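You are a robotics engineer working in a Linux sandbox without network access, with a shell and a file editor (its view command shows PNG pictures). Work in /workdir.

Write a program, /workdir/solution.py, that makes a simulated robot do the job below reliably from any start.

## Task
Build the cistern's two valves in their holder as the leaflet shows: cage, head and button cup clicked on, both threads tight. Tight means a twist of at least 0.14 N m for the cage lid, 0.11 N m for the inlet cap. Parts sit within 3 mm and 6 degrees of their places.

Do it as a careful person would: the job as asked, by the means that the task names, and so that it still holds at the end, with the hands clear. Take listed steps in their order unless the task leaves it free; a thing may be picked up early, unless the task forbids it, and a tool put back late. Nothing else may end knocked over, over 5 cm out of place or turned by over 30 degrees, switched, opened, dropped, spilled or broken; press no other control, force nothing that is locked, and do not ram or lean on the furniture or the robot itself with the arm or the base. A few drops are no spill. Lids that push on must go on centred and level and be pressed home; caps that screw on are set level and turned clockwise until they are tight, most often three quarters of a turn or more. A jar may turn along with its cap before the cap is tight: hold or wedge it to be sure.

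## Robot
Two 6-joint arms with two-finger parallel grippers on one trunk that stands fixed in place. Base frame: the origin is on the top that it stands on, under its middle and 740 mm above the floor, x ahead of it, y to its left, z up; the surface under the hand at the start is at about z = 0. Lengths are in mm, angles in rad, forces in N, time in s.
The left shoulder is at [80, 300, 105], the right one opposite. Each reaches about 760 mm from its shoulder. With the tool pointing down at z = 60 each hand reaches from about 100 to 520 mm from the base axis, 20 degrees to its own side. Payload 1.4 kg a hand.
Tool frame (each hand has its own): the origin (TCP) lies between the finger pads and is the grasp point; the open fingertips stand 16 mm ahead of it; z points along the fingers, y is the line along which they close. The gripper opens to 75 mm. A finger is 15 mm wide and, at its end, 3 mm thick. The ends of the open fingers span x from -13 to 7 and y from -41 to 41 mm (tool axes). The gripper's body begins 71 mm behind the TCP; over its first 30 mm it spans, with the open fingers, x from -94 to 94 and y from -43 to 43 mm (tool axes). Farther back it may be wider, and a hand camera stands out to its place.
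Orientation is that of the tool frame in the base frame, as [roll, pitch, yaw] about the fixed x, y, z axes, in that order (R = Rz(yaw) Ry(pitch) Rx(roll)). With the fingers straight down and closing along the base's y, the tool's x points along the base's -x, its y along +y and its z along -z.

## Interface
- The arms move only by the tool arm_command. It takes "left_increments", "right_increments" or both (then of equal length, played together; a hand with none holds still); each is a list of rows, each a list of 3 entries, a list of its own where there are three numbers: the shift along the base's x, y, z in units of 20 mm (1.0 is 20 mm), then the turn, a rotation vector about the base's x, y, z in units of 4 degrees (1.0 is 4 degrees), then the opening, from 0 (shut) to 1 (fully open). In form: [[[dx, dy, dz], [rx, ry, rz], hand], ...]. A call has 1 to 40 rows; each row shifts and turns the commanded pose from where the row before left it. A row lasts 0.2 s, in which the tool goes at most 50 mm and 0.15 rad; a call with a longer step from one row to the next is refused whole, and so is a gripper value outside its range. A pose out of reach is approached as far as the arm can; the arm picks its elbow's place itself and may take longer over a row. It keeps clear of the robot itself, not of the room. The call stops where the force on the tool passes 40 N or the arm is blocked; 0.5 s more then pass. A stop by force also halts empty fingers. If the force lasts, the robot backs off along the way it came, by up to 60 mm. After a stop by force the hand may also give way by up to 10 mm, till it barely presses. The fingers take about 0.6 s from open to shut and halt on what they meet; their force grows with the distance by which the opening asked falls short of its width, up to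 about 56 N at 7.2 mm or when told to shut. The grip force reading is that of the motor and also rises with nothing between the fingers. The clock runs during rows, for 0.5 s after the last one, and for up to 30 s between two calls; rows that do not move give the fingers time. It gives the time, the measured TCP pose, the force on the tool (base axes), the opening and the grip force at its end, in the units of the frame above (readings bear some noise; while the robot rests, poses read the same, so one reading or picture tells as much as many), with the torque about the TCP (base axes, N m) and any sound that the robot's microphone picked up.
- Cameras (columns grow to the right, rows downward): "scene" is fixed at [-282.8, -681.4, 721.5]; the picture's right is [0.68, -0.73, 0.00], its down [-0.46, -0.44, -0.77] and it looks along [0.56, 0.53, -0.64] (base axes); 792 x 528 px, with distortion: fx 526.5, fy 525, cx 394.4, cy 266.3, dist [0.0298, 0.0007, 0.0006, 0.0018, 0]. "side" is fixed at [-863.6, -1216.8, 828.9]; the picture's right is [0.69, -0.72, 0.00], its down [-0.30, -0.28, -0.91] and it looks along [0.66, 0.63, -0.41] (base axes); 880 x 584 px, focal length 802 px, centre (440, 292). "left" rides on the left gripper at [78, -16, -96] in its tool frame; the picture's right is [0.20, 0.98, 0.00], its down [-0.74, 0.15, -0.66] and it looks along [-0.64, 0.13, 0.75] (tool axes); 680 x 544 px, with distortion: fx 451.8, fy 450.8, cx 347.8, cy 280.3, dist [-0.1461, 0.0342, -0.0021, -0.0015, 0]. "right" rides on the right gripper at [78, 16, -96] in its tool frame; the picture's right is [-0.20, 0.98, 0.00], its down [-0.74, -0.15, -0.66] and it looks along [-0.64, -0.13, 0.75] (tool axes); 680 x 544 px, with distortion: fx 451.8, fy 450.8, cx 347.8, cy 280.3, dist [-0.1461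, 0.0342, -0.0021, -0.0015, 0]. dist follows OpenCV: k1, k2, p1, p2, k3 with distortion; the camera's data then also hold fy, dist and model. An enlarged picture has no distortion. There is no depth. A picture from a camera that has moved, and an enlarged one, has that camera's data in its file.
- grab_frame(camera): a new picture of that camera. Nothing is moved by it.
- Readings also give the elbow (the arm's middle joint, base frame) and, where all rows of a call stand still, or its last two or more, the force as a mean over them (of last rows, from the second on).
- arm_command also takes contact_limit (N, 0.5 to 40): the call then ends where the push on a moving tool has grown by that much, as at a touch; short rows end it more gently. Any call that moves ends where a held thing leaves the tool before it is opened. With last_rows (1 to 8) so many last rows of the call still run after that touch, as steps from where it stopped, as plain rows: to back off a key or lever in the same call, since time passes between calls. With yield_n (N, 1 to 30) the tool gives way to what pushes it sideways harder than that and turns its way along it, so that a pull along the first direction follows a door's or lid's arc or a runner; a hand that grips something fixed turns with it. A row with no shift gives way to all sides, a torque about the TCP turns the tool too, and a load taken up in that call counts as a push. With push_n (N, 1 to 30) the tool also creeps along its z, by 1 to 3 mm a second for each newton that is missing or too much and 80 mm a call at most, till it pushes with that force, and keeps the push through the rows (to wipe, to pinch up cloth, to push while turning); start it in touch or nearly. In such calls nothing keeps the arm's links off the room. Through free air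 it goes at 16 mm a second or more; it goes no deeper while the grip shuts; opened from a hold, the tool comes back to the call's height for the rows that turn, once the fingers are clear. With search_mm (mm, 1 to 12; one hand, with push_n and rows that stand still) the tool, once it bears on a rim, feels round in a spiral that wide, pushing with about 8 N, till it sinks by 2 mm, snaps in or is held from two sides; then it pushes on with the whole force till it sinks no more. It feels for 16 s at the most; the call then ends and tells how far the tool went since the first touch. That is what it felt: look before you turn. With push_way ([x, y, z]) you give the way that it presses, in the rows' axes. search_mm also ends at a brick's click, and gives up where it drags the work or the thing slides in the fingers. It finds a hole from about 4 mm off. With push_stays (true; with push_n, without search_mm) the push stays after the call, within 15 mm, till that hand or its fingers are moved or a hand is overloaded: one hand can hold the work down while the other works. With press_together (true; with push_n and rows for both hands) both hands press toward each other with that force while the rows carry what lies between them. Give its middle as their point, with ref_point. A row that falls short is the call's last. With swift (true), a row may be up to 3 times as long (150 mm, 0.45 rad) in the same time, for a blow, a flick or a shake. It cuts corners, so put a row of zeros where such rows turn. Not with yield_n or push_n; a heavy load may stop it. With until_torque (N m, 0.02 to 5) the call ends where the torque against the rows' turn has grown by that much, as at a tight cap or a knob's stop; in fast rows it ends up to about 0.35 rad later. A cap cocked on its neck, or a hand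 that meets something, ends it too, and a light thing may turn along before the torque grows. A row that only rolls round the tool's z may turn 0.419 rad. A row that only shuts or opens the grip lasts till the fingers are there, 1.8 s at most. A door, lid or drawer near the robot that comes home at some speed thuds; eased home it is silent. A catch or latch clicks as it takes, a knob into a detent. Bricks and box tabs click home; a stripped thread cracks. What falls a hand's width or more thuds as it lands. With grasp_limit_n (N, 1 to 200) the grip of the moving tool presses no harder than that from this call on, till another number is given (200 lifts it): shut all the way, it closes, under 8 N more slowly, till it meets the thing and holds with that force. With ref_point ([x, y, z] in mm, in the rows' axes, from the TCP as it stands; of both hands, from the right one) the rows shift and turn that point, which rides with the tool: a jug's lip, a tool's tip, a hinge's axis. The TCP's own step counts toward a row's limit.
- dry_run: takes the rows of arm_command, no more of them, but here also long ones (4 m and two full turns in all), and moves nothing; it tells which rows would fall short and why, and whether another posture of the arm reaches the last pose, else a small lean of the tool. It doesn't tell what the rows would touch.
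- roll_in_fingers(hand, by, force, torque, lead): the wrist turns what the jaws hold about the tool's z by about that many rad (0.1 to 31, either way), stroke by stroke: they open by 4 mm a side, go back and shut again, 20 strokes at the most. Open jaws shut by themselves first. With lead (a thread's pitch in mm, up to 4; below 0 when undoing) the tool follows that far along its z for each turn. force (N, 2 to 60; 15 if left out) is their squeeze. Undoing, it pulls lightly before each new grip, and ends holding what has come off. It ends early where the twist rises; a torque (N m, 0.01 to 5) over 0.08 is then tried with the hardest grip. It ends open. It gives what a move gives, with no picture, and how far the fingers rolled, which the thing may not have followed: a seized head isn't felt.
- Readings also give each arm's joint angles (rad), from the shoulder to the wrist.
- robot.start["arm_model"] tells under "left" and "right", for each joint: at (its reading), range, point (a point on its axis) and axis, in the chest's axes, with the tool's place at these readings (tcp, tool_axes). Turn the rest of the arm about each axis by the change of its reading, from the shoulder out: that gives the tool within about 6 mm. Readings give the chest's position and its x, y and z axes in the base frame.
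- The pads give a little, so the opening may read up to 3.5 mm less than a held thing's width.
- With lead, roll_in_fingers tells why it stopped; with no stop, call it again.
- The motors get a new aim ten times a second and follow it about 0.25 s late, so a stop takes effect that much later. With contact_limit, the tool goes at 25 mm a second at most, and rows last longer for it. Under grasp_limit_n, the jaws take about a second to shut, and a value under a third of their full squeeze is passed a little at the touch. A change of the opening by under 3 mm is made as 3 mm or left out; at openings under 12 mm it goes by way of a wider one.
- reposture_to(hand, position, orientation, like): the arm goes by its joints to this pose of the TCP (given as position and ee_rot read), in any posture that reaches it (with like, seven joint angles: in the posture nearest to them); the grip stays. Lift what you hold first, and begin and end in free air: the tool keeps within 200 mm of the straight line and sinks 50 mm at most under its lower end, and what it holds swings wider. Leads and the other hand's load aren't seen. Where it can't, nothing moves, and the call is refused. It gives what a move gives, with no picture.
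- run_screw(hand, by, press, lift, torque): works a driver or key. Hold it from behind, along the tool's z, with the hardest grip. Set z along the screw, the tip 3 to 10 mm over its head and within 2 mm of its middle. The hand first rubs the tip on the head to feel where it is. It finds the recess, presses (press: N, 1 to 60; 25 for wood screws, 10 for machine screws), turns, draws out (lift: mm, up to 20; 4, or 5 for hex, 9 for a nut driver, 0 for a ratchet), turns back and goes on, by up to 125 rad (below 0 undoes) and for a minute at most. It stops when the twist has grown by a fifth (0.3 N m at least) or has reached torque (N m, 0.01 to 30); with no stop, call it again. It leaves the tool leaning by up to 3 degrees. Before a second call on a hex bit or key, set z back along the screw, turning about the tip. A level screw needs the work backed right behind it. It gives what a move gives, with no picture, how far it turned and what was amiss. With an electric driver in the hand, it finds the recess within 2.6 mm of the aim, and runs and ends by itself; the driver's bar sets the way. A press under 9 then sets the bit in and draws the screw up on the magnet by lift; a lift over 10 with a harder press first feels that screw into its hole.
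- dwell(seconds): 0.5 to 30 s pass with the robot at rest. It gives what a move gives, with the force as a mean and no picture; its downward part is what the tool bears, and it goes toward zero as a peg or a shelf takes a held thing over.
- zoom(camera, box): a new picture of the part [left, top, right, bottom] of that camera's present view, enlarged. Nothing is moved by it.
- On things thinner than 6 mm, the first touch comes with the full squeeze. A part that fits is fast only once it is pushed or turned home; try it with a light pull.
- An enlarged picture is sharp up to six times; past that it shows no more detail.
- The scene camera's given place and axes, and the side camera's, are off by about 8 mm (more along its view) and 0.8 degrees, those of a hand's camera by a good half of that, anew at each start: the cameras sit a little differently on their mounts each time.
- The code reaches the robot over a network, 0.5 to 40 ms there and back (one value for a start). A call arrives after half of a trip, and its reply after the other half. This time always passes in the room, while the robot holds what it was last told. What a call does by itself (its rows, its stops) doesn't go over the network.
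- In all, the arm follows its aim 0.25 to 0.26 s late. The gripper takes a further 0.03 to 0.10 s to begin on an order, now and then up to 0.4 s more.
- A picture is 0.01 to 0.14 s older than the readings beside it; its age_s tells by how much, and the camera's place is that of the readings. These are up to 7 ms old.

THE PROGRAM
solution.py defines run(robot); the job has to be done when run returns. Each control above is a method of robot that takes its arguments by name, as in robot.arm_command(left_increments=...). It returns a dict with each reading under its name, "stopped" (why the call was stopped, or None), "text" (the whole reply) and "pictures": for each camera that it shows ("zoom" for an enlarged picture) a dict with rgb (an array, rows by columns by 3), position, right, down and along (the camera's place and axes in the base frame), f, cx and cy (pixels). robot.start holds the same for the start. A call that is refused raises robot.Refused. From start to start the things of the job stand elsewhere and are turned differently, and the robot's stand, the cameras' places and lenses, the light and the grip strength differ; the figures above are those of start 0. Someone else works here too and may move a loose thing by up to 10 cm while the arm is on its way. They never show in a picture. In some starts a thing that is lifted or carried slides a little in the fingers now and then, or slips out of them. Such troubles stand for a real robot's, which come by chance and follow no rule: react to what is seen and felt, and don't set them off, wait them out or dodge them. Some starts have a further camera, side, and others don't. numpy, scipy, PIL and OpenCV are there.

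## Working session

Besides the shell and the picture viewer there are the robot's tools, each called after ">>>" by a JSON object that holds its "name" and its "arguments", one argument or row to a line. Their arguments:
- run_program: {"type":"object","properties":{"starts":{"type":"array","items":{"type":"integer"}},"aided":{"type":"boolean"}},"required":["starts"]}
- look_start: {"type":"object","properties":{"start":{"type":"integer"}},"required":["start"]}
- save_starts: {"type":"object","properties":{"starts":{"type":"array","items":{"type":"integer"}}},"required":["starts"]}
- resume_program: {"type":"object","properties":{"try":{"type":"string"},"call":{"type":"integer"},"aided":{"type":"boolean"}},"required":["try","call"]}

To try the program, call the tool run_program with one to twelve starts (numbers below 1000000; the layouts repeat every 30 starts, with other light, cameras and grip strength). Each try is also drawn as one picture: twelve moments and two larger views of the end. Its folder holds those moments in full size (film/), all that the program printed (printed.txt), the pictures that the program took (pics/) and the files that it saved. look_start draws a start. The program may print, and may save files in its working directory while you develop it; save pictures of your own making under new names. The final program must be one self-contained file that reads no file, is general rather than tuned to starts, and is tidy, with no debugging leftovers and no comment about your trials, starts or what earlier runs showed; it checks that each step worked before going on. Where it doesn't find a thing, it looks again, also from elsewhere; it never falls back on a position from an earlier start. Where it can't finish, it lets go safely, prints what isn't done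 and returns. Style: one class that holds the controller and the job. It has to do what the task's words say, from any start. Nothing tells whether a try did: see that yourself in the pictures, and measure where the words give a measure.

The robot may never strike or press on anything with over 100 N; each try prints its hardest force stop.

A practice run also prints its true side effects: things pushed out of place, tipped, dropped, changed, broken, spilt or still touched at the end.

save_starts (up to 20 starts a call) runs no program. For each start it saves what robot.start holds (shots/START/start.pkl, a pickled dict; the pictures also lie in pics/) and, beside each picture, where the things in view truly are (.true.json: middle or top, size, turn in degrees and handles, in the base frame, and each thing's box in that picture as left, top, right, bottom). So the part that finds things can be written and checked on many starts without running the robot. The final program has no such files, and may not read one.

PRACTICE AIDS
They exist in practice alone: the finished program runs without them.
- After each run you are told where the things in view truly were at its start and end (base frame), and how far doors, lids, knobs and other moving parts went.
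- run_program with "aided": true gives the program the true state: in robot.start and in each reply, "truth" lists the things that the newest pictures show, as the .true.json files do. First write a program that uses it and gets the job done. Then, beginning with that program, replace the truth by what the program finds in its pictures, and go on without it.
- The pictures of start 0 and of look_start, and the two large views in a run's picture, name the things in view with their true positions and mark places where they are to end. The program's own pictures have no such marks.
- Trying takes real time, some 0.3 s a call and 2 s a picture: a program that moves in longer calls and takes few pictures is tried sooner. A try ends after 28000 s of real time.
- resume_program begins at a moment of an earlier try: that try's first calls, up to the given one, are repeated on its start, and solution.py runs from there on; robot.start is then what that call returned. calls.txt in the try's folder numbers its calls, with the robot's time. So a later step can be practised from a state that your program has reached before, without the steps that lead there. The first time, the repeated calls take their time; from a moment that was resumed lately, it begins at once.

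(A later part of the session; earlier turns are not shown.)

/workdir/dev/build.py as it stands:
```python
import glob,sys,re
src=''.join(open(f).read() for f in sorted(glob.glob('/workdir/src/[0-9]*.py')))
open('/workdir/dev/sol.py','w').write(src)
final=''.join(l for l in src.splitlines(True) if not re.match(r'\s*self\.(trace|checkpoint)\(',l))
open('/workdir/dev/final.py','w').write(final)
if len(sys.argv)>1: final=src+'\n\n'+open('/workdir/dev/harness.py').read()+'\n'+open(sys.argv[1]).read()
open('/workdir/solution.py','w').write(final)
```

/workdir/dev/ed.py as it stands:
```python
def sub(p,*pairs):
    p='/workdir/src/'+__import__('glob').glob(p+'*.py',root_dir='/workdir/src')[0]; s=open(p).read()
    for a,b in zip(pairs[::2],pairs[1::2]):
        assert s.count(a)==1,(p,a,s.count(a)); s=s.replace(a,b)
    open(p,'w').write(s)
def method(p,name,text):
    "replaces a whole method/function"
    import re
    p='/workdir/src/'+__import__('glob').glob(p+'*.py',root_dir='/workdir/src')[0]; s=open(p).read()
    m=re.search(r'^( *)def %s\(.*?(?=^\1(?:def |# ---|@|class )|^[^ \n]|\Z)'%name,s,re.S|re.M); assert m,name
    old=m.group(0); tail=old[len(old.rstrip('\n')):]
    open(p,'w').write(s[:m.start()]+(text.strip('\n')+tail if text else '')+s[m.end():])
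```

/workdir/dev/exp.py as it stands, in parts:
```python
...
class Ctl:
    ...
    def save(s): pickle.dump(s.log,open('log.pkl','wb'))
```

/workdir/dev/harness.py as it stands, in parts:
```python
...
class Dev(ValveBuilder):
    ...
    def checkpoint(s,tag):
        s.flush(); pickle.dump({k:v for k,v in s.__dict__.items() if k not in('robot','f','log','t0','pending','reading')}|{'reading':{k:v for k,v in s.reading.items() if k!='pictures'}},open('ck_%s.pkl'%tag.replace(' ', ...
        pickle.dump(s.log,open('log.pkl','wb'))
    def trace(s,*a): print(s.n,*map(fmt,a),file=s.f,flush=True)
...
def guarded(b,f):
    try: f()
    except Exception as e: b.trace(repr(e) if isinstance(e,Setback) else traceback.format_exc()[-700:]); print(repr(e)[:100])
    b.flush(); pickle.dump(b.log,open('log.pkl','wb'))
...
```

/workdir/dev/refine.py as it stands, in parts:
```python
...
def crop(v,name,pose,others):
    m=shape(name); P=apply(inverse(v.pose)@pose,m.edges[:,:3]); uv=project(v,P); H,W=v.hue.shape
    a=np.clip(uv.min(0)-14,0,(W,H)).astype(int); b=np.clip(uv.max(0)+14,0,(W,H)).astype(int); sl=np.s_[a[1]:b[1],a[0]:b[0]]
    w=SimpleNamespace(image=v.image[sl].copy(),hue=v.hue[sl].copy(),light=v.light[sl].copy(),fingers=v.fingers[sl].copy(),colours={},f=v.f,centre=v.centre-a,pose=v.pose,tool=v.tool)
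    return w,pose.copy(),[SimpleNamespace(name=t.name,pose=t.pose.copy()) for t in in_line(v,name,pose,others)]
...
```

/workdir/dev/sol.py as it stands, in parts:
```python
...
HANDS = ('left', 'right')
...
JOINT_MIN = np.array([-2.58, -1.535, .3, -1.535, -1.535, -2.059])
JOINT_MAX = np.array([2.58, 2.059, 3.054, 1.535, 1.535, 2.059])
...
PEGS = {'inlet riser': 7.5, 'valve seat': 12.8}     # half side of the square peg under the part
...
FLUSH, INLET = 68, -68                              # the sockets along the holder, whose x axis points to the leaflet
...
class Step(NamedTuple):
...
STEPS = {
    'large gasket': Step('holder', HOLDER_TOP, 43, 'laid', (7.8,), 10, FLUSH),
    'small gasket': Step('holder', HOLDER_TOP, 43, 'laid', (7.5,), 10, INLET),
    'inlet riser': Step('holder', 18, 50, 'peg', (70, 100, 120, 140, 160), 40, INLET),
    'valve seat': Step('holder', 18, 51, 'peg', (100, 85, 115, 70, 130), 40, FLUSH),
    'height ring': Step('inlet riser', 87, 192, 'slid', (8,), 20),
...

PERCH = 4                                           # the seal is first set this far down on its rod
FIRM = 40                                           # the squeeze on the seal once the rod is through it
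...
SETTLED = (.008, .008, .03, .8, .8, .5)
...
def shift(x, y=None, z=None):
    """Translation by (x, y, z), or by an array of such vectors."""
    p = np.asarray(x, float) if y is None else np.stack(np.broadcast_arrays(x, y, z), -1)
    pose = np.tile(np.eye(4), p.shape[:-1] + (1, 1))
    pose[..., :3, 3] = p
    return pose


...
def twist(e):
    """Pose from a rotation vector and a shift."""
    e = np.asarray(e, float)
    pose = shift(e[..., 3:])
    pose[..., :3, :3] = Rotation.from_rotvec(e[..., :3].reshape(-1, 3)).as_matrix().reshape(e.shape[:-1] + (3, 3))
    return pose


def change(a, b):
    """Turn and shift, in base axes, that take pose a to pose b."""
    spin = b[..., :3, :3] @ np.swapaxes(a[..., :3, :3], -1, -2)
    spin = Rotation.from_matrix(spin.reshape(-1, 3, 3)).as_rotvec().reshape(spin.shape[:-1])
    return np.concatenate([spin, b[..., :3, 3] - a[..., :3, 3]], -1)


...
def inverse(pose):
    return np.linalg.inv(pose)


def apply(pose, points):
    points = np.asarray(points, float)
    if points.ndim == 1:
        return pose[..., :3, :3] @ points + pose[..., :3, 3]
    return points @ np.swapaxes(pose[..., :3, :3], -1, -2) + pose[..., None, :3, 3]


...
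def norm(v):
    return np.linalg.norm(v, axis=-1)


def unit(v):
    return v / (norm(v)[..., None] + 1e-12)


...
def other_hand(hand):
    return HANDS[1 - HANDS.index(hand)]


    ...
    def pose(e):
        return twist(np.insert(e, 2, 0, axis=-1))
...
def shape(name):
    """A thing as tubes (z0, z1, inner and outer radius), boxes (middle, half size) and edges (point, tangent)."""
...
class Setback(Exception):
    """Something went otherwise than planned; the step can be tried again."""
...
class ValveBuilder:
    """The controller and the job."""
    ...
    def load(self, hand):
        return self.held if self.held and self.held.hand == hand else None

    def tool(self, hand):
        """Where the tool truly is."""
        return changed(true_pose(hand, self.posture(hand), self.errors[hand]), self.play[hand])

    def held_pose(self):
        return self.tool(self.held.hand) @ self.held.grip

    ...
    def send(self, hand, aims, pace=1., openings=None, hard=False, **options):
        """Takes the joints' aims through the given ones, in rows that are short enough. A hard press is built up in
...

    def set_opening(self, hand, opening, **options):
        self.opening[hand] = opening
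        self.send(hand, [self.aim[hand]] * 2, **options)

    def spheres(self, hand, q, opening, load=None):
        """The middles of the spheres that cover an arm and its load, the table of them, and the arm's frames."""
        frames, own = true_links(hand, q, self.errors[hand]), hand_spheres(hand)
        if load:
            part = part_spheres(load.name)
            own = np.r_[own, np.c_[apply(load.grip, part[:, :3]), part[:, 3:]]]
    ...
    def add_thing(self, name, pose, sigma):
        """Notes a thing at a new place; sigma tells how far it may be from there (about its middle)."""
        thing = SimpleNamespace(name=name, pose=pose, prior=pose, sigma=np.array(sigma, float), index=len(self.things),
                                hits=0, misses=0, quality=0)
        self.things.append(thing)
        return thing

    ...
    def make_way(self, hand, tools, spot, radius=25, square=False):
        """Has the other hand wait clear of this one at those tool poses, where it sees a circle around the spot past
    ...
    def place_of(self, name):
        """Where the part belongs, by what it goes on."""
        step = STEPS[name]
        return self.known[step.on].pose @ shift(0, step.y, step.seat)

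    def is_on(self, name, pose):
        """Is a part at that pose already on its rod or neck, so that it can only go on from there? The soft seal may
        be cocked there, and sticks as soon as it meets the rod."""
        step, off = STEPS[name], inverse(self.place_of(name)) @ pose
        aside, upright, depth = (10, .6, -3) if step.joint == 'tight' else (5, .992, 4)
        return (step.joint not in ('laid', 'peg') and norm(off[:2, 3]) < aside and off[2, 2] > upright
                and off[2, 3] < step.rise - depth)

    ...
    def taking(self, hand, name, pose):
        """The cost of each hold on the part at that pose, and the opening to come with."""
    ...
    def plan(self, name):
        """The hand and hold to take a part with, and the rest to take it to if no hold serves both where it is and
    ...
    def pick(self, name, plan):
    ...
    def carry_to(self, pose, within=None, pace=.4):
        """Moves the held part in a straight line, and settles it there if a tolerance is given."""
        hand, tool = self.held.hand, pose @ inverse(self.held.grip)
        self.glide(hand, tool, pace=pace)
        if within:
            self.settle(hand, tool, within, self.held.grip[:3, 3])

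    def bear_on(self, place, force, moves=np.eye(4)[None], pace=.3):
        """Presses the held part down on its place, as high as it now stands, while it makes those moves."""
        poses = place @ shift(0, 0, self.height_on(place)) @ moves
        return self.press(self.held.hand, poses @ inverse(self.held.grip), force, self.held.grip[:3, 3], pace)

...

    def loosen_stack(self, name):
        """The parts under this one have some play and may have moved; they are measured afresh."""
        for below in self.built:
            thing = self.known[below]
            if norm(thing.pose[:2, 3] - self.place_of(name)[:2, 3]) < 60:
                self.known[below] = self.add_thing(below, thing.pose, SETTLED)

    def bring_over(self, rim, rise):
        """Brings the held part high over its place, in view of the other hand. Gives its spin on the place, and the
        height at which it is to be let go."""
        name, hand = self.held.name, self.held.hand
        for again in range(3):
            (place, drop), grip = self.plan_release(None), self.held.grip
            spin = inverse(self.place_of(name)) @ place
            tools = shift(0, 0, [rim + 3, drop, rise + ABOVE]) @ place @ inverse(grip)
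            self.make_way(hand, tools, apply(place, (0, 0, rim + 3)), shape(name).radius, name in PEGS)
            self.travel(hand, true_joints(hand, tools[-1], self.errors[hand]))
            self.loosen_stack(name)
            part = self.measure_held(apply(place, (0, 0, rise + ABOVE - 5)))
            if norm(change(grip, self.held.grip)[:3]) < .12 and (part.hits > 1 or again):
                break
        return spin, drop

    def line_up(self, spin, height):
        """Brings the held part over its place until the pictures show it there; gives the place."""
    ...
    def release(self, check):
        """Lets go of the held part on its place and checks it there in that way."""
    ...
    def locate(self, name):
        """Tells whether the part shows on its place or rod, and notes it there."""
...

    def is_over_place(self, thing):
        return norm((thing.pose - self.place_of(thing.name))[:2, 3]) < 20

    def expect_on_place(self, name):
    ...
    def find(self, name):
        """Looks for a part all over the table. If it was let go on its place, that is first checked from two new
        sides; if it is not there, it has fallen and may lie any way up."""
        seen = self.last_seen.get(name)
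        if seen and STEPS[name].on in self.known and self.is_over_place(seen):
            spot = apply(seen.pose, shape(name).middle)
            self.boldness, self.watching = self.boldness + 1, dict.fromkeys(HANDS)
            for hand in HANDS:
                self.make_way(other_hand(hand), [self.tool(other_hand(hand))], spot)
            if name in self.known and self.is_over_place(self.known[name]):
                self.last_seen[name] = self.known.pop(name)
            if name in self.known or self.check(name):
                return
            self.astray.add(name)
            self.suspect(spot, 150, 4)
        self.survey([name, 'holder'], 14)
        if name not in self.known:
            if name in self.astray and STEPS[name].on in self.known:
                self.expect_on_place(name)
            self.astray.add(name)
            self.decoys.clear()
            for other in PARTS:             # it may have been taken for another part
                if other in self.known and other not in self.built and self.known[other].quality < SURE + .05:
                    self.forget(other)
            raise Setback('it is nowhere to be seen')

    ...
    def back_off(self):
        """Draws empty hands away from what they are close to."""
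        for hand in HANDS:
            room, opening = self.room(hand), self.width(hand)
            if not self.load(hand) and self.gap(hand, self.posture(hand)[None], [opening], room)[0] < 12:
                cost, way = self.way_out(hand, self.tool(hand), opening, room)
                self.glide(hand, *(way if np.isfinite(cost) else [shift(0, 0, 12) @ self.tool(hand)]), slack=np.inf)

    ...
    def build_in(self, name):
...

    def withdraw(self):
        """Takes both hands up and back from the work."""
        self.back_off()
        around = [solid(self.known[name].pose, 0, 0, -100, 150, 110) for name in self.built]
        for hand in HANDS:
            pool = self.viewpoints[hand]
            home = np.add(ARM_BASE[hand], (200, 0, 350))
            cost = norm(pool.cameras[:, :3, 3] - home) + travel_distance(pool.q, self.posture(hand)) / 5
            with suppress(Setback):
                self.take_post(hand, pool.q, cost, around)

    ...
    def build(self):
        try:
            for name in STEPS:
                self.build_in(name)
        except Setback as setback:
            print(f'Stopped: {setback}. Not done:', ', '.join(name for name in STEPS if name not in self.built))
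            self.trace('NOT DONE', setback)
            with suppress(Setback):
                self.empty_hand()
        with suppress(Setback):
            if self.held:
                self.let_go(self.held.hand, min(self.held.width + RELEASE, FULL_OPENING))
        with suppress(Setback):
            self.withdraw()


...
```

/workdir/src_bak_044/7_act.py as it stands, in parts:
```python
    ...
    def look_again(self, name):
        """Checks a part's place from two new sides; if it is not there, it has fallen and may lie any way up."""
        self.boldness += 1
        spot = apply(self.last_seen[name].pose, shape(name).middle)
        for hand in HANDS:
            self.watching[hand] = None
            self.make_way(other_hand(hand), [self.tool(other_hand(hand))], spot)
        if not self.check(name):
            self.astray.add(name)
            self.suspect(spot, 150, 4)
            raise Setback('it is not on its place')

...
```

View /workdir/pics/m1.png

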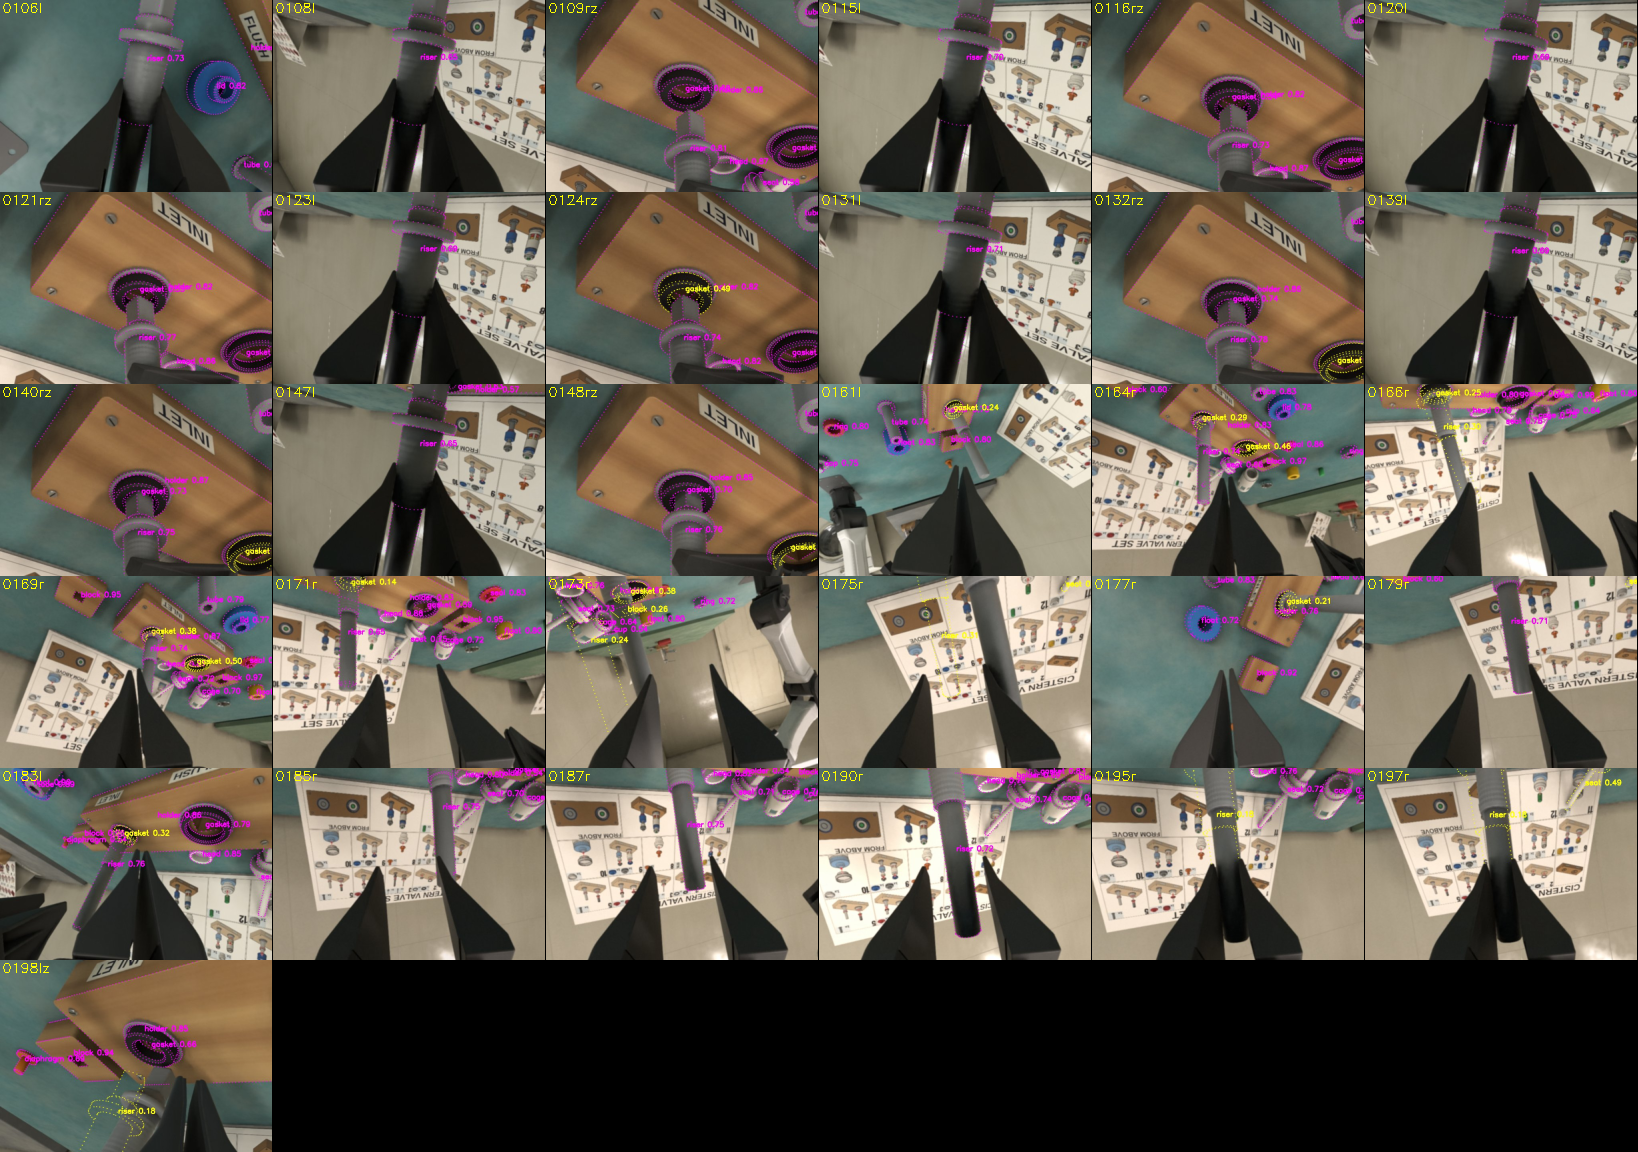

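```bash
cd /workdir/dev; export OMP_NUM_THREADS=1; python - <<'EOF'
import pickle
from sol import *
np.set_printoptions(precision=2,suppress=True,linewidth=200)
print(JOINT_MIN,JOINT_MAX)
for l in pickle.load(open('/workdir/runs/060_start262/log.pkl','rb')):
    if l['n'] in (107,114,130,146,149,152,154,155,156,157):
        r=l['r']
        if 'left_joint angles' in r: print(l['n'],'/'.join(l['where'][-3:-1]),'aim',l['aim']['left'],'q',np.array(r['left_joint angles']),r['left_width'])
s=pickle.load(open('/workdir/runs/060_start262/st/164.pkl','rb')); print(s['known'].get('inlet riser') and s['known']['inlet riser'].pose, s['known']['holder'].pose@shift(0,-68,18)[:,3])
EOF
cd ../runs; grep -h "out of reach, appro" 05[479]_*/out.txt 060_*/out.txt | sed -E 's/^[0-9]+ TEXT //; s/ hand out of reach, approached as far as the arm can//; s/rows? [0-9, ]+//' | cut -c1-130 | head -14; grep -n "def joints" -A32 ../src/1_base.py
```

```text
[-2.58 -1.53  0.3  -1.53 -1.53 -2.06] [2.58 2.06 3.05 1.53 1.53 2.06]
107 travel/send aim [-0.66 -0.12  2.25 -0.17  0.19  0.06] q [ 0.67 -0.12  0.    2.25 -0.16  1.39 -0.07] 24.8
114 settle/send aim [-0.7  -0.1   2.31 -0.27  0.08  0.02] q [ 0.7  -0.09  0.    2.31 -0.26  1.49 -0.02] 24.8
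130 settle/send aim [-0.7  -0.06  2.33 -0.31  0.08  0.02] q [ 0.7  -0.08  0.    2.33 -0.31  1.49 -0.02] 24.8
146 settle/send aim [-0.71 -0.06  2.37 -0.34  0.06  0.01] q [ 0.71 -0.07  0.    2.37 -0.36  1.5  -0.01] 24.8
149 glide/send aim [-0.71 -0.03  2.43 -0.45  0.05  0.01] q [ 0.71 -0.04  0.    2.41 -0.46  1.51 -0.  ] 24.8
152 press/send aim [-0.71  0.06  2.51 -0.35  0.05  0.01] q [ 0.71 -0.01  0.    2.47 -0.55  1.51  0.  ] 24.8
154 press/send aim [-0.71  0.01  2.47 -0.53  0.05  0.01] q [ 0.71 -0.01  0.    2.46 -0.56  1.51 -0.  ] 24.8
155 set_opening/send aim [-0.71  0.01  2.47 -0.53  0.05  0.01] q [ 0.71 -0.01  0.    2.46 -0.56  1.51  0.  ] 36.8
156 set_opening/send aim [-0.71 -0.01  2.46 -0.56  0.06  0.  ] q [ 0.71 -0.01  0.    2.46 -0.56  1.51  0.  ] 36.8
157 build_in/still_holds aim [-0.71 -0.01  2.46 -0.56  0.06  0.  ] q [ 0.71 -0.01  0.    2.46 -0.56  1.51  0.  ] 36.8
right: (row 2: the arm would meet the robot's body; short by 12.0 mm and 0.0 rad)
left: (row 7: the arm would meet the robot's body; short by 5.0 mm and 0.0 rad)
right: (row 1: the arm can't take that pose from this posture; short by 0.0 mm and 0.07 rad)
right: (row 5: the arm would meet the robot's body; short by 7.0 mm and 0.0 rad)
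right: (row 34: the arm would meet the other arm; short by 12.0 mm and 0.07 rad)
right: (row 5: the arm would meet the robot's body; short by 9.0 mm and 0.0 rad)
right: (row 1: the arm would meet the other arm; short by 5.0 mm and 0.052 rad)
right: (row 2: the arm would meet the robot's body; short by 12.0 mm and 0.0 rad)
left: (row 6: the arm would meet the robot's body; short by 4.0 mm and 0.0 rad)
left: (row 1: the arm can't take that pose from this posture; short by 0.0 mm and 0.052 rad)
268:def joints(hand, pose):
269-    """Joint angles for tool poses; poses out of reach give a straight elbow, which is out of range."""
270-    x, y, z = np.moveaxis(apply(pose, (-TCP_OFFSET, 0, -HAND_LENGTH)) - ARM_BASE[hand], -1, 0)
271-    base = np.arctan2(y, x)
272-    m = turn('z', -base) @ pose
273-    pitch = np.arctan2(m[..., 0, 2], m[..., 2, 2]) % (2 * np.pi)
274-    out, up = np.hypot(x, y) - 20 - WRIST * np.sin(pitch), z - 105 - WRIST * np.cos(pitch)
275-    bend = np.arccos(np.clip((out ** 2 + up ** 2 - UPPER_ARM ** 2 - FOREARM ** 2) / (2 * UPPER_ARM * FOREARM), -1, 1))
276-    lift = np.arctan2(out, up) - np.arctan2(FOREARM * np.sin(bend), UPPER_ARM + FOREARM * np.cos(bend))
277-    return np.stack([base, lift, bend + ELBOW_BEND, pitch - lift - bend - ELBOW_BEND,
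278-                     -np.arcsin(np.clip(m[..., 1, 2], -1, 1)), np.arctan2(m[..., 1, 0], m[..., 1, 1])], -1)
279-
280-
281-def joint_margin(q):
282-    """How far the joints are from their ends. An elbow that is nearly straight has little reach left."""
283-    return np.minimum(np.minimum(q - JOINT_MIN, JOINT_MAX - q).min(-1), 1.3 * (q[..., 2] - ELBOW_BEND) ** 2 - .005)
284-
285-
286-def within_range(hand, q):
287-    """The posture with all joints in range whose tool pose is the nearest, and how far off that is."""
288-    goal, weights = forward(hand, q), np.array([120] * 3 + [1] * 3)
289-    low, high = JOINT_MIN + .012, JOINT_MAX - .012
290-    for _ in range(4):
291-        q = np.clip(q, low, high)
292-        pose = forward(hand, q)
293-        slopes = change(pose, forward(hand, q + 1e-4 * np.eye(6))) * weights / 1e-4 * ((q > low) & (q < high))[:, None]
294-        q = q + np.linalg.solve(slopes @ slopes.T + 10 * np.eye(6), slopes @ (change(pose, goal) * weights))
295-    q = np.clip(q, low, high)
296-    return q, norm(change(forward(hand, q), goal) * weights)
297-
298-
299-def joint_errors(q, errors):
300-    """How far the joints truly are from their readings: an offset, and sag under the weight they carry."""Traceback (most recent call last):
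  File "<stdin>", line 9, in <module>
FileNotFoundError: [Errno 2] No such file or directory: '/workdir/runs/060_start262/st/164.pkl'
```

```bash
cd /workdir/runs; ls 060_start255 | head -20 | tr '\n' ' '; grep -n "^TRACKED\|^FOUND\|TRACKED,\|DOUBTED =" ../src/[123]*.py | head -3; echo; for s in 255 251; do echo == $s; grep -E "CHECKPOINT|  off|SETBACK|twists" 060_start$s/out.txt | grep -v "thread\|nowhere\|no hand" | awk '/  off/{o=$0; next} {print $0 " |" o; o=""}' | sed -E 's/CHECKPOINT //; s/ t[0-9]+ c[0-9]+//; s/\|[0-9]+ +off//; s/ +/ /g' | cut -c1-130 | sed -n '4,5p;11,24p'; done; echo; grep -hE "held [lr] \S+ [lr]z" 05[79]_*/out.txt 060_*/out.txt | awk '{n++; if ($4<.45 && $6<.45) m++} END{print n,m}';  grep -HE "held [lr] \S+ [lr]z" 05[79]_*/out.txt 060_*/out.txt | awk '$4<.5 && $6<.5 {split($1,a,"/"); print a[1]}' | uniq -c | tr '\n' ' '
```

```text
calls.txt ck_flush_float.pkl ck_flush_seal.pkl ck_height_ring.pkl ck_inlet_cap.pkl ck_inlet_diaphragm.pkl ck_inlet_float.pkl ck_inlet_head.pkl ck_inlet_riser.pkl ck_large_gasket.pkl ck_lift_tube.pkl ck_small_gasket.pkl ck_survey.pkl ck_thread_inlet_cap.pkl ck_valve_cage.pkl ck_valve_seat.pkl film film.png log.pkl out.txt ../src/1_base.py:140:SURE, FOUND, TRACKED, DOUBTED = .72, .6, .5, .35

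== 255
146 inlet riser deg[0.3 0.7 0. ] mm[0.3 0.6 0.6]
200 valve seat deg[-0.1 -0. -0. ] mm[-0.1 -0.4 0.4]
425 SETBACK dropped inlet head [ 222.9 -486.1 161.6] |
426 SETBACK inlet head the held thing left the tool |
471 inlet head deg[-0.6 -0.6 -0. ] mm[-1. 0.5 -0.6]
551 valve cage deg[ 0. 0.1 -0. ] mm[-0.2 0.1 0.4]
587 inlet diaphragm deg[-0.1 0.4 0. ] mm[-0.7 0.2 0.5]
599 SETBACK dropped inlet cap [ 440.7 -579.1 154.5] |
600 SETBACK inlet cap the held thing left the tool |
750 twists inlet cap 41 0.09 [0.09, 0.07, 0.07, 0.05, 0.01, 0.06, 0.09, 0.09, 0.11, -0.04, 0.15, 0.19, 0.25, 0.26, 0.23] |
757 inlet cap deg[-0.3 0.1 -0. ] mm[-0.2 -0.1 0.3]
773 SETBACK dropped cage lid [489.7 90.5 23.7] |
774 SETBACK cage lid the held thing left the tool |
== 251
151 inlet riser deg[0.7 0.2 0. ] mm[-0.2 1.4 1.3]
188 valve seat deg[0.1 0.2 0. ] mm[-0.2 -0.2 0.5]
389 lift tube deg[0.1 0.3 0. ] mm[-0.3 -0.9 -0.5]
424 inlet float deg[-0.6 0.2 -0. ] mm[ 0.7 -0.9 -0.3]
457 flush float deg[0.1 0. 0. ] mm[ 0.7 -0.5 0.1]
493 inlet head deg[-0.5 -0.1 0. ] mm[ 0.7 0.7 -0.2]
505 SETBACK valve cage stopped in row 4 (right hand): the held thing left the tool; the commanded pose is now the measured one |
564 valve cage deg[ 0.3 0.1 -0. ] mm[ 0.5 -0.2 -0.1]
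624 inlet diaphragm deg[-0.2 -0. -0. ] mm[ 0. -0. 0.5]
634 SETBACK dropped inlet cap [ 283.7 -305.5 76.3] |
635 SETBACK inlet cap the held thing left the tool |
661 SETBACK inlet cap stopped in row 31 (left hand): the held thing left the tool; the commanded pose is now the measured one |
757 twists inlet cap 34 0.07 [0.08, 0.09, 0.05, 0.06, 0.09, 0.04, 0.08, 0.06, 0.06, 0.06, 0.06, 0.05, 0.13, 0.28, 0.25] |
764 inlet cap deg[ 0.7 0.4 -0. ] mm[-0. -0.1 0.1]
784 SETBACK dropped cage lid [260.6 164. 17.4] |
785 SETBACK cage lid the held thing left the tool |

1564 61
      3 057_start144      32 057_start161      16 059_start210      10 060_start262       2 060_start268 
```

```bash
cd /workdir/dev; export OMP_NUM_THREADS=1; cat > t96.py <<'EOF'
import pickle,glob,sys,os
from sol import *
np.set_printoptions(precision=1,suppress=True,linewidth=200)
def lean(s):
    k=s['known']; h=inverse(k['holder'].pose); out=[]
    for y,names in ((INLET,('inlet riser','inlet head','inlet cap')),(FLUSH,('valve seat','valve cage','button cup'))):
        for n in names:
            if n in s['built']:
                p=h@k[n].pose; out.append('%s %.1f/%.1fd'%(n.split()[-1],norm(apply(p,shape(n).middle)[:2]-(0,y)),np.degrees(np.arccos(min(1,p[2,2])))))
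    return ' '.join(out)
for d in sys.argv[1:]:
    for f in sorted(glob.glob(f'/workdir/runs/{d}/ck_*.pkl'),key=os.path.getmtime):
        if any(x in f for x in ('head','cage','diaph','cap','lid','cup','stud')): print(d[-3:],f.split('ck_')[1][:-4].ljust(17),lean(pickle.load(open(f,'rb'))))
EOF
python t96.py 060_start255 060_start251; for r in 057_start161 059_start210 057_start144; do grep -E "held [lr] \S+ [lr]z|plan|SETB|CHECK" ../runs/$r/out.txt | awk '/plan/{p=$3" "$4} /held/&&$4<.5&&$6<.5{c[p]++} END{for(k in c) printf "%s:%d ",k,c[k]; print ""}'; done; python - <<'EOF'
from PIL import Image
im=Image.open('/workdir/runs/060_start255/film.png'); print(im.size); w,h=im.size
im.crop((0,int(h*.56),w,h)).resize((1300,int(1300*h*.44/w))).save('/workdir/pics/m2.png')
EOF
```

```text
255 inlet_head        riser 0.5/0.9d head 0.6/0.3d seat 0.2/0.3d
255 valve_cage        riser 0.2/1.0d head 0.2/0.2d seat 0.7/0.4d cage 0.4/0.4d
255 inlet_diaphragm   riser 1.2/0.4d head 1.2/0.3d seat 0.4/0.2d cage 0.5/0.3d
255 thread_inlet_cap  riser 0.7/0.3d head 1.1/0.2d seat 0.5/0.2d cage 0.7/0.2d
255 inlet_cap         riser 0.9/0.4d head 1.1/0.4d cap 1.0/0.4d seat 0.5/0.2d cage 0.7/0.3d
251 inlet_head        riser 0.5/0.5d head 1.0/0.0d seat 1.0/0.5d
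251 valve_cage        riser 0.4/0.6d head 0.8/0.1d seat 0.8/0.7d cage 0.3/0.4d
251 inlet_diaphragm   riser 0.5/0.4d head 0.5/0.1d seat 0.6/0.8d cage 0.4/0.5d
251 thread_inlet_cap  riser 0.7/0.4d head 0.3/0.0d seat 1.1/0.9d cage 1.2/0.5d
251 inlet_cap         riser 2.0/0.4d head 1.5/0.3d cap 1.5/0.5d seat 1.1/0.9d cage 1.1/0.5d
251 thread_cage_lid   riser 0.6/0.1d head 0.6/0.3d cap 0.6/0.3d seat 2.6/0.8d cage 5.7/3.2d
251 cage_lid          riser 0.6/0.1d head 0.6/0.3d cap 0.6/0.5d seat 2.2/1.0d cage 4.0/2.5d
251 button_cup        riser 0.6/0.2d head 0.7/0.5d cap 0.6/0.3d seat 2.0/1.1d cage 3.3/2.0d cup 6.0/2.5d
251 half_flush_stud   riser 0.7/0.2d head 0.7/0.6d cap 0.7/0.1d seat 1.8/1.1d cage 2.2/3.5d cup 6.3/2.3d
inlet riser:32 
valve seat:16 
small gasket:3 
(1280, 1000)
```

View /workdir/pics/m2.png

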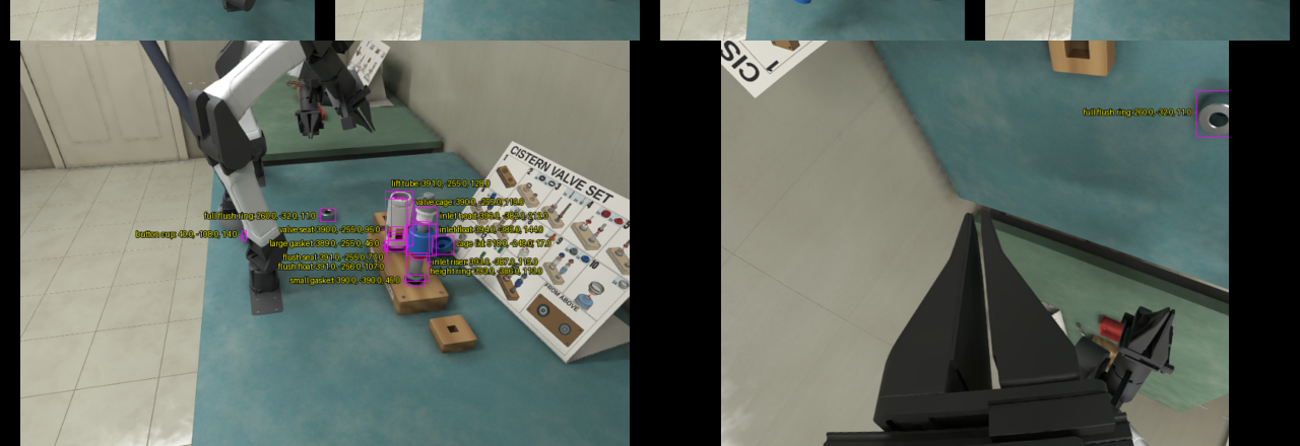

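```bash
cd /workdir/dev; export OMP_NUM_THREADS=1; cat res.sh e_res.py; grep -n "^SETTLED\|^LOOSE\|^BUILT_IN" ../src/*.py; python - <<'EOF'
from ed import *
method('4','set_opening','''
    def set_opening(self, hand, opening, **options):
        """Moves the fingers; if that ends early, once more from where the arm has come to rest."""
        self.opening[hand] = opening
        try:
            self.send(hand, [self.aim[hand]] * 2, **options)
        except Stop:
            self.send(hand, [self.aim[hand]] * 2, **options)
''')
sub('7',"""    def is_over_place(self, thing):
        return norm((thing.pose - self.place_of(thing.name))[:2, 3]) < 20
""","""    def is_over_place(self, thing, within=20):
        return norm((thing.pose - self.place_of(thing.name))[:2, 3]) < within

    def look_from_two_sides(self, spot):
        self.watching = dict.fromkeys(HANDS)
        for hand in HANDS:
            self.make_way(other_hand(hand), [self.tool(other_hand(hand))], spot)
""",
"""            self.boldness, self.watching = self.boldness + 1, dict.fromkeys(HANDS)
            for hand in HANDS:
                self.make_way(other_hand(hand), [self.tool(other_hand(hand))], spot)
            if name in self.known and self.is_over_place(self.known[name]):
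                self.last_seen[name] = self.known.pop(name)
""","""            self.boldness += 1
            self.look_from_two_sides(spot)
            if name in self.known and self.is_over_place(self.known[name], 70):     # its depth was only guessed
                self.last_seen[name] = seen
                del self.known[name]
""",
"""            if norm(change(grip, self.held.grip)[:3]) < .12 and (part.hits > 1 or again):
                break
""","""            if norm(change(grip, self.held.grip)[:3]) < .12 and (part.hits > 1 or again):
                break
        if name in PEGS and not part.hits:
            raise Setback('it does not show in the fingers')
""",
"""    def loosen_stack(self, name):
        \"\"\"The parts under this one have some play and may have moved; they are measured afresh.\"\"\"
        for below in self.built:
            thing = self.known[below]
            if norm(thing.pose[:2, 3] - self.place_of(name)[:2, 3]) < 60:
                self.known[below] = self.add_thing(below, thing.pose, SETTLED)
""","""    def loosen_stack(self, name, move=np.eye(4)):
        \"\"\"The other parts of this one's valve have some play and may have moved; they are measured afresh.\"\"\"
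        spot = self.place_of(name)[:2, 3]
        for other in self.built:
            if other in self.known and norm(self.known[other].pose[:2, 3] - spot) < 60:
                self.known[other] = self.add_thing(other, move @ self.known[other].pose, SETTLED)
""",
"""    def withdraw(self):
""","""    def lean_of(self, top, peg):
        \"\"\"Measures a valve's top part anew. Gives the move that would take it back over the middle of the socket.\"\"\"
        self.loosen_stack(top)
        self.look_from_two_sides(apply(self.known[top].pose, shape(top).middle))
        expected = self.last_seen[top] = self.known.pop(top)
        if not self.locate(top):
            self.known[top] = self.last_seen.pop(top)
            raise Setback('it does not show on its place')
        foot, found = self.place_of(peg) @ shift(0, 0, STEPS[peg].rise), self.known.pop(top)
        stack, seen = (unit(pose[:3, 3] - foot[:3, 3]) for pose in (self.place_of(top), found.pose))

        def tipping(start, end):
            return shift(foot[:3, 3]) @ twist([*np.cross(start, end), 0, 0, 0]) @ shift(-foot[:3, 3])

        self.loosen_stack(top, tipping(stack, seen))
        self.known[top] = found
        return tipping(seen, foot[:3, 2])

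    def set_upright(self, top, peg):
        \"\"\"A valve can stay leaning in its socket; it is then taken by its top part, righted and pressed down.\"\"\"
        self.boldness = self.leeway = 0
        for again in range(6):
            try:
                if self.held:
                    self.release(self.locate)
                self.back_off()
                move = self.lean_of(top, peg)
                off = norm(change(self.known[top].pose, move @ self.known[top].pose)[3:])
                self.trace('LEAN', top, off)
                if off < LEAN + again / 5:
                    return
                if not self.is_on(top, self.known[top].pose):
                    raise Setback('it is not right down')
                self.pick(top, self.plan(top))
                self.carry_to(move @ self.held_pose(), .7, .15)
                self.bear_on(place := self.held_pose(), 10)
                self.bear_on(place, 0)
                self.loosen_stack(top, move)
                self.release(self.locate)
            except Setback as setback:
                self.trace('SETBACK', top, setback)
                print(f'{top}: {setback}')
                self.boldness += .3
                if not self.held and top not in self.known:
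                    self.known[top] = self.add_thing(top, self.last_seen.pop(top).pose, SETTLED)
        print(f'Not done: the valve under the {top} may still lean.')

    def withdraw(self):
""",
"""                self.build_in(name)
        except""","""                self.build_in(name)
            self.set_upright('button cup', 'valve seat')
            self.set_upright('inlet cap', 'inlet riser')
        except""",
"expected = self.last_seen[top] = self.known.pop(top)","self.last_seen[top] = self.known.pop(top)")
sub('1',"PERCH = 4 ","LEAN = 2.2                                          # a valve whose top stands farther aside is set upright\nPERCH = 4 ")
EOF
grep CHECKPOINT ../runs/060_start251/out.txt | tail -1; grep -E "forget|plan|held|SETB" ../runs/057_start161/out.txt | awk '/riser/{f=1} /valve seat/{f=0} f' | grep -v " held" | cut -c1-110 | head
```

```text
#!/bin/bash
# res.sh RUN TAG [tail] [N]: build for resuming at that checkpoint (or at st/N.pkl on top of it)
cd /workdir/dev; d=$(ls -d /workdir/runs/$1* | sort | head -1); python build.py ${3:-e_res.py}; echo "STATE='$d/ck_$2.pkl ${4:+$d/st/$4.pkl}'" >> /workdir/solution.py; grep "CHECKPOINT ${2//_/ }" $d/out.txt; basename $d
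def run(robot):
    b=Dev(robot,STATE); guarded(b,b.build)
../src/1_base.py:145:LOOSE = (.3, .2, 10, 100, 100, 10)
../src/1_base.py:146:BUILT_IN = (.06, .06, .1, 2, 2, 2)
../src/1_base.py:147:SETTLED = (.008, .008, .03, .8, .8, .5)
1157 CHECKPOINT half flush stud t1773 c364
18 forget inlet riser False
43 plan large gasket cost 0.5 left h10 t44 open 31 rest None
77 plan small gasket cost 0.4 right h10 t35 open 32 rest None
111 plan inlet riser cost 7.3 right h70 t-60 open 50 rest None
172 SETBACK inlet riser the arm cannot get there
176 SETBACK inlet riser there is no free path
183 plan inlet riser cost 1.4 right h117 t56 open 45 rest None
309 SETBACK inlet riser it does not go on
432 SETBACK inlet riser it does not go on
450 plan inlet riser cost 1.5 right h117 t56 open 45 rest None
```

```bash
cd /workdir/dev; ./res.sh 060_start251 half_flush_stud; tail -3 ../runs/060_start251/calls.txt | cut -c1-100; grep -n "^1157" ../runs/060_start251/calls.txt | cut -c1-100
```

```text
1157 CHECKPOINT half flush stud t1773 c364
060_start251
1157 1775.6 s grab_frame
1158 1782.1 s arm_command
1159 1786.0 s arm_command
1157:1157 1775.6 s grab_frame
```

>>> {"name": "resume_program", "arguments": {
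  "try": "060_start251",
  "call": 1157
}}

```text
start 251: the program ran to its end; ended at 1862 s after 44 calls; force stops 0; side effects: none; picture: runs/061_start251/film.png
truly, at the start (base frame, mm): large gasket middle [152.0, -218.0, 6.0], turned 173.0 degrees; valve seat middle [194.0, -42.0, 77.0], turned -107.0 degrees; flush seal middle [298.0, 52.0, 8.0], turned -84.0 degrees; lift tube middle [160.0, -119.0, 43.0], turned 67.0 degrees; flush float middle [269.0, -124.0, 18.0], turned -81.0 degrees; full flush ring middle [378.0, 186.0, 11.0], turned -66.0 degrees; half flush stud middle [576.0, 56.0, 16.0], turned -1.0 degrees; small gasket middle [380.0, -601.0, 5.0], turned 47.0 degrees; inlet riser middle [189.0, -455.0, 16.0], turned -106.0 degrees; height ring middle [260.0, -386.0, 7.0], turned 0.0 degrees; inlet float middle [482.0, -338.0, 24.0], turned -51.0 degrees; inlet diaphragm middle [179.0, -323.0, 14.0], turned 121.0 degrees; valve cage middle [481.0, 96.0, 28.0], turned -171.0 degrees; cage lid middle [308.0, 270.0, 14.0], turned -173.0 degrees; button cup middle [139.0, 99.0, 14.0], turned 168.0 degrees; inlet head middle [505.0, -536.0, 19.0], turned -14.0 degrees
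truly, at the end (base frame, mm): large gasket middle [390.0, -155.0, 46.0], turned -157.0 degrees; valve seat middle [390.0, -155.0, 95.0], turned 180.0 degrees; flush seal middle [391.0, -155.0, 77.0], turned 143.0 degrees; lift tube middle [390.0, -154.0, 128.0], turned 112.0 degrees; flush float middle [390.0, -155.0, 107.0], turned -13.0 degrees; full flush ring middle [390.0, -153.0, 210.0], turned -51.0 degrees; half flush stud middle [390.0, -153.0, 214.0], turned -33.0 degrees; small gasket middle [389.0, -290.0, 45.0], turned 132.0 degrees; inlet riser middle [390.0, -290.0, 114.0], turned 91.0 degrees; height ring middle [390.0, -289.0, 112.0], turned -16.0 degrees; inlet float middle [391.0, -289.0, 143.0], turned -81.0 degrees; inlet diaphragm middle [390.0, -290.0, 232.0], turned -156.0 degrees; valve cage middle [390.0, -154.0, 119.0], turned -173.0 degrees; cage lid middle [390.0, -154.0, 181.0], turned 145.0 degrees; button cup middle [390.0, -154.0, 197.0], turned 93.0 degrees; inlet head middle [390.0, -290.0, 211.0], turned -6.0 degrees
```

```bash
cd /workdir/dev; cut -c1-120 ../runs/061_start251/out.txt; cat > e_up.py <<'EOF'
def run(robot):
    b=Dev(robot,STATE); guarded(b,lambda:(b.set_upright('inlet cap','inlet riser'),b.withdraw()))
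EOF
ls ../runs/060_start255/st | sort -n | tail -1; tail -2 ../runs/060_start255/calls.txt
```

```text
1165 check 0.77 0.77
1165   off deg[-0.1 -0.6  0. ] mm[-0.1 -0.6  0.4]
1165 LEAN button cup 5.87
1171 gripped 48.40 50.00 39.70
1183 check 0.86 0.71
1183   off deg[ 0.7 -0.6  0. ] mm[-0.  -0.5  0. ]
1191 check 0.77 0.81
1191   off deg[-0.1  0.1  0. ] mm[-0.1 -0.5  0.5]
1191 LEAN button cup 0.56
1199 check 0.73 0.75
1199   off deg[ 0.3 -0.3  0. ] mm[ 0.3 -0.2  0.1]
1199 LEAN inlet cap 0.96
1058.pkl
1060 1709.4 s arm_command
1061 1715.5 s arm_command
```

```bash
cd /workdir/dev; ./res.sh 060_start255 inlet_cap e_up.py 1058
```

```text
757 CHECKPOINT inlet cap t934 c88
060_start255
```

>>> {"name": "resume_program", "arguments": {
  "try": "060_start255",
  "call": 1058
}}

```text
start 255: the program ran to its end; ended at 1762 s after 35 calls; force stops 0; side effects: none; picture: runs/062_start255/film.png
truly, at the start (base frame, mm): large gasket middle [211.0, -236.0, 6.0], turned 123.0 degrees; valve seat middle [295.0, 66.0, 77.0], turned -155.0 degrees; flush seal middle [332.0, -568.0, 8.0], turned 155.0 degrees; lift tube middle [474.0, -14.0, 43.0], turned 93.0 degrees; full flush ring middle [260.0, -32.0, 11.0], turned -22.0 degrees; half flush stud middle [486.0, -153.0, 16.0], turned 15.0 degrees; small gasket middle [150.0, -148.0, 5.0], turned 29.0 degrees; inlet riser middle [253.0, -590.0, 16.0], turned 174.0 degrees; height ring middle [54.0, -558.0, 7.0], turned 133.0 degrees; inlet float middle [476.0, -311.0, 24.0], turned 1.0 degrees; inlet diaphragm middle [317.0, -305.0, 14.0], turned -83.0 degrees; valve cage middle [411.0, 194.0, 28.0], turned 5.0 degrees; cage lid middle [494.0, 109.0, 14.0], turned -170.0 degrees; button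 cup middle [40.0, -108.0, 14.0], turned 101.0 degrees; inlet head middle [120.0, -437.0, 19.0], turned 109.0 degrees; inlet cap middle [393.0, -696.0, 15.0], turned 158.0 degrees
truly, at the end (base frame, mm): large gasket middle [389.0, -255.0, 46.0], turned 46.0 degrees; valve seat middle [390.0, -255.0, 95.0], turned -180.0 degrees; flush seal middle [391.0, -255.0, 77.0], turned 170.0 degrees; lift tube middle [391.0, -255.0, 128.0], turned 63.0 degrees; flush float middle [391.0, -256.0, 107.0], turned 138.0 degrees; full flush ring middle [260.0, -32.0, 11.0], turned -22.0 degrees; half flush stud middle [486.0, -153.0, 16.0], turned 15.0 degrees; small gasket middle [390.0, -390.0, 45.0], turned -134.0 degrees; inlet riser middle [389.0, -389.0, 114.0], turned 90.0 degrees; height ring middle [389.0, -389.0, 112.0], turned -105.0 degrees; inlet float middle [390.0, -388.0, 143.0], turned -46.0 degrees; inlet diaphragm middle [390.0, -388.0, 232.0], turned -109.0 degrees; valve cage middle [390.0, -255.0, 119.0], turned -127.0 degrees; cage lid middle [518.0, -249.0, 17.0], turned -178.0 degrees; button cup middle [40.0, -108.0, 14.0], turned 101.0 degrees; inlet head middle [389.0, -389.0, 212.0], turned -87.0 degrees
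```

```bash
cd /workdir/dev; export OMP_NUM_THREADS=1; cut -c1-120 ../runs/062_start255/out.txt; python - <<'EOF'
import pickle,glob,re
from sol import *
np.set_printoptions(precision=1,suppress=True,linewidth=200)
for st,name in ((243,'inlet cap'),(268,'inlet cap'),(253,'flush seal'),(241,'button cup')):
    d=f'/workdir/runs/060_start{st}'; seen=[]
    n0=[int(l.split()[0]) for l in open(d+'/out.txt') if 'dropped '+name in l][-1]
    for f in sorted(glob.glob(d+'/st/*.pkl'),key=lambda f:int(f.split('/')[-1][:-4])):
        n=int(f.split('/')[-1][:-4])
        if n<n0: continue
        s=pickle.load(open(f,'rb')); t=s['known'].get(name) or s['last_seen'].get(name)
        if t is None: continue
        k='%s t%.0f'%(apply(t.pose,shape(name).middle).round().astype(int),np.degrees(np.arccos(np.clip(t.pose[2,2],-1,1))))
        if k not in seen: seen.append(k)
    print(st,'holder',s['known']['holder'].pose[:2,3],'; '.join(seen[:9]))
EOF
```

```text
1066 check 0.22 0.45
1066 askew 0.77 0.69
1066   off deg[-5.6 -2.7 -0. ] mm[-4.   8.1  1. ]
1066 LEAN inlet cap 10.64
1074 gripped 44.40 45.00 12.00
1083 check 0.73 0.74
1083   off deg[-1.8  0.4  0. ] mm[-0.   0.1  0.1]
1091 check 0.77 0.73
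1091   off deg[-0.3  0.   0. ] mm[0.1 0.2 0.2]
1091 LEAN inlet cap 1.58
243 holder [ 378.5 -223.2] [ 482 -460   17] t128; [ 484 -461   17] t128; [ 483 -460   16] t128; [ 481 -460   17] t128; [ 481 -460   17] t129; [ 482 -460   16] t128; [ 496 -299   17] t131; [ 378 -291  234] t0
268 holder [382.8 173.8] [382 106 234] t0; [114 348  17] t129; [371 108  53] t67; [522 308  17] t140; [327 106  68] t81; [113 345  17] t128; [380 115  55] t180; [559 105  17] t136; [562 101  16] t136
253 holder [ 337.8 -127.8] [267  19   6] t156; [338 -60  77] t0; [269  19   5] t153; [271  13   3] t121; [267  17  12] t137; [266  18   8] t136; [267  23  11] t130; [267  23  12] t130; [268  19  11] t132
241 holder [ 386.9 -330.3] [ 387 -262  197] t0; [ 601 -167   25] t93; [ 314 -255   21] t54; [ 550 -367   21] t53; [ 550 -362   21] t55; [ 540 -436   33] t57; [ 100 -279   25] t73; [ 511 -502   25] t33; [ 512 -502   25] t33
```

```bash
cd /workdir/dev; export OMP_NUM_THREADS=1; python build.py; cat > t97.py <<'EOF'
import pickle,glob,re,sys
from sol import *
np.set_printoptions(precision=1,suppress=True,linewidth=200)
for st,name,near in ((243,'inlet cap',(482,-460)),(253,'flush seal',(267,23)),(255,'cage lid',(518,-249))):
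    d=f'/workdir/runs/060_start{st}'; k=0
    n0=[int(l.split()[0]) for l in open(d+'/out.txt') if 'dropped '+name in l][-1]
    for f in sorted(glob.glob(d+'/st/*.pkl'),key=lambda f:int(f.split('/')[-1][:-4])):
        n=int(f.split('/')[-1][:-4])
        if n<n0: continue
        s=pickle.load(open(f,'rb')); t=s['known'].get(name) or s['last_seen'].get(name)
        if t is None or norm(apply(t.pose,shape(name).middle)[:2]-near)>8: continue
        b=ValveBuilder.__new__(ValveBuilder); b.__dict__.update(s); b.known[name]=t; b.last_seen.pop(name,None); b.too_near_itself=lambda *a:False; b.clear_up=lambda n:None; b.shunned={h:[] for h in HANDS}
        for lee in (0,1):
            b.leeway=lee; c=[np.isfinite(b.taking(h,name,t.pose)[0]).sum() for h in HANDS]
            try: p=b.plan(name); r='%.1f'%p.cost
            except Setback: r='none'
            print(st,n,lee,apply(t.pose,shape(name).middle),t.pose[:3,2],c,r,list(b.last_seen))
        k+=1
        if k==1: break
EOF
python t97.py 2>&1 | tail -8; grep -n "DRY" ../runs/060_start243/out.txt | tail -2 | cut -c1-150
```

```text
243 775 0 [ 482.3 -460.5   16.5] [ 0.4  0.7 -0.6] [np.int64(0), np.int64(0)] none []
243 775 1 [ 482.3 -460.5   16.5] [ 0.4  0.7 -0.6] [np.int64(0), np.int64(0)] none []
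253 331 0 [267.2  18.6   6.1] [ 0.2 -0.3 -0.9] [np.int64(0), np.int64(0)] none []
253 331 1 [267.2  18.6   6.1] [ 0.2 -0.3 -0.9] [np.int64(0), np.int64(0)] none []
255 1012 0 [ 517.4 -242.2   14.4] [ 0.1  0.4 -0.9] [np.int64(0), np.int64(0)] none []
255 1012 1 [ 517.4 -242.2   14.4] [ 0.1  0.4 -0.9] [np.int64(0), np.int64(0)] none []
187:443 DRY right hand would fall short: (row 6: the arm would meet the other arm; short by 53.0 mm and 0.175 rad; no clea
232:531 DRY right hand would fall short: row 9 (row 9: the arm would meet the other arm; short by 7.0 mm and 0.0 rad; no c
```

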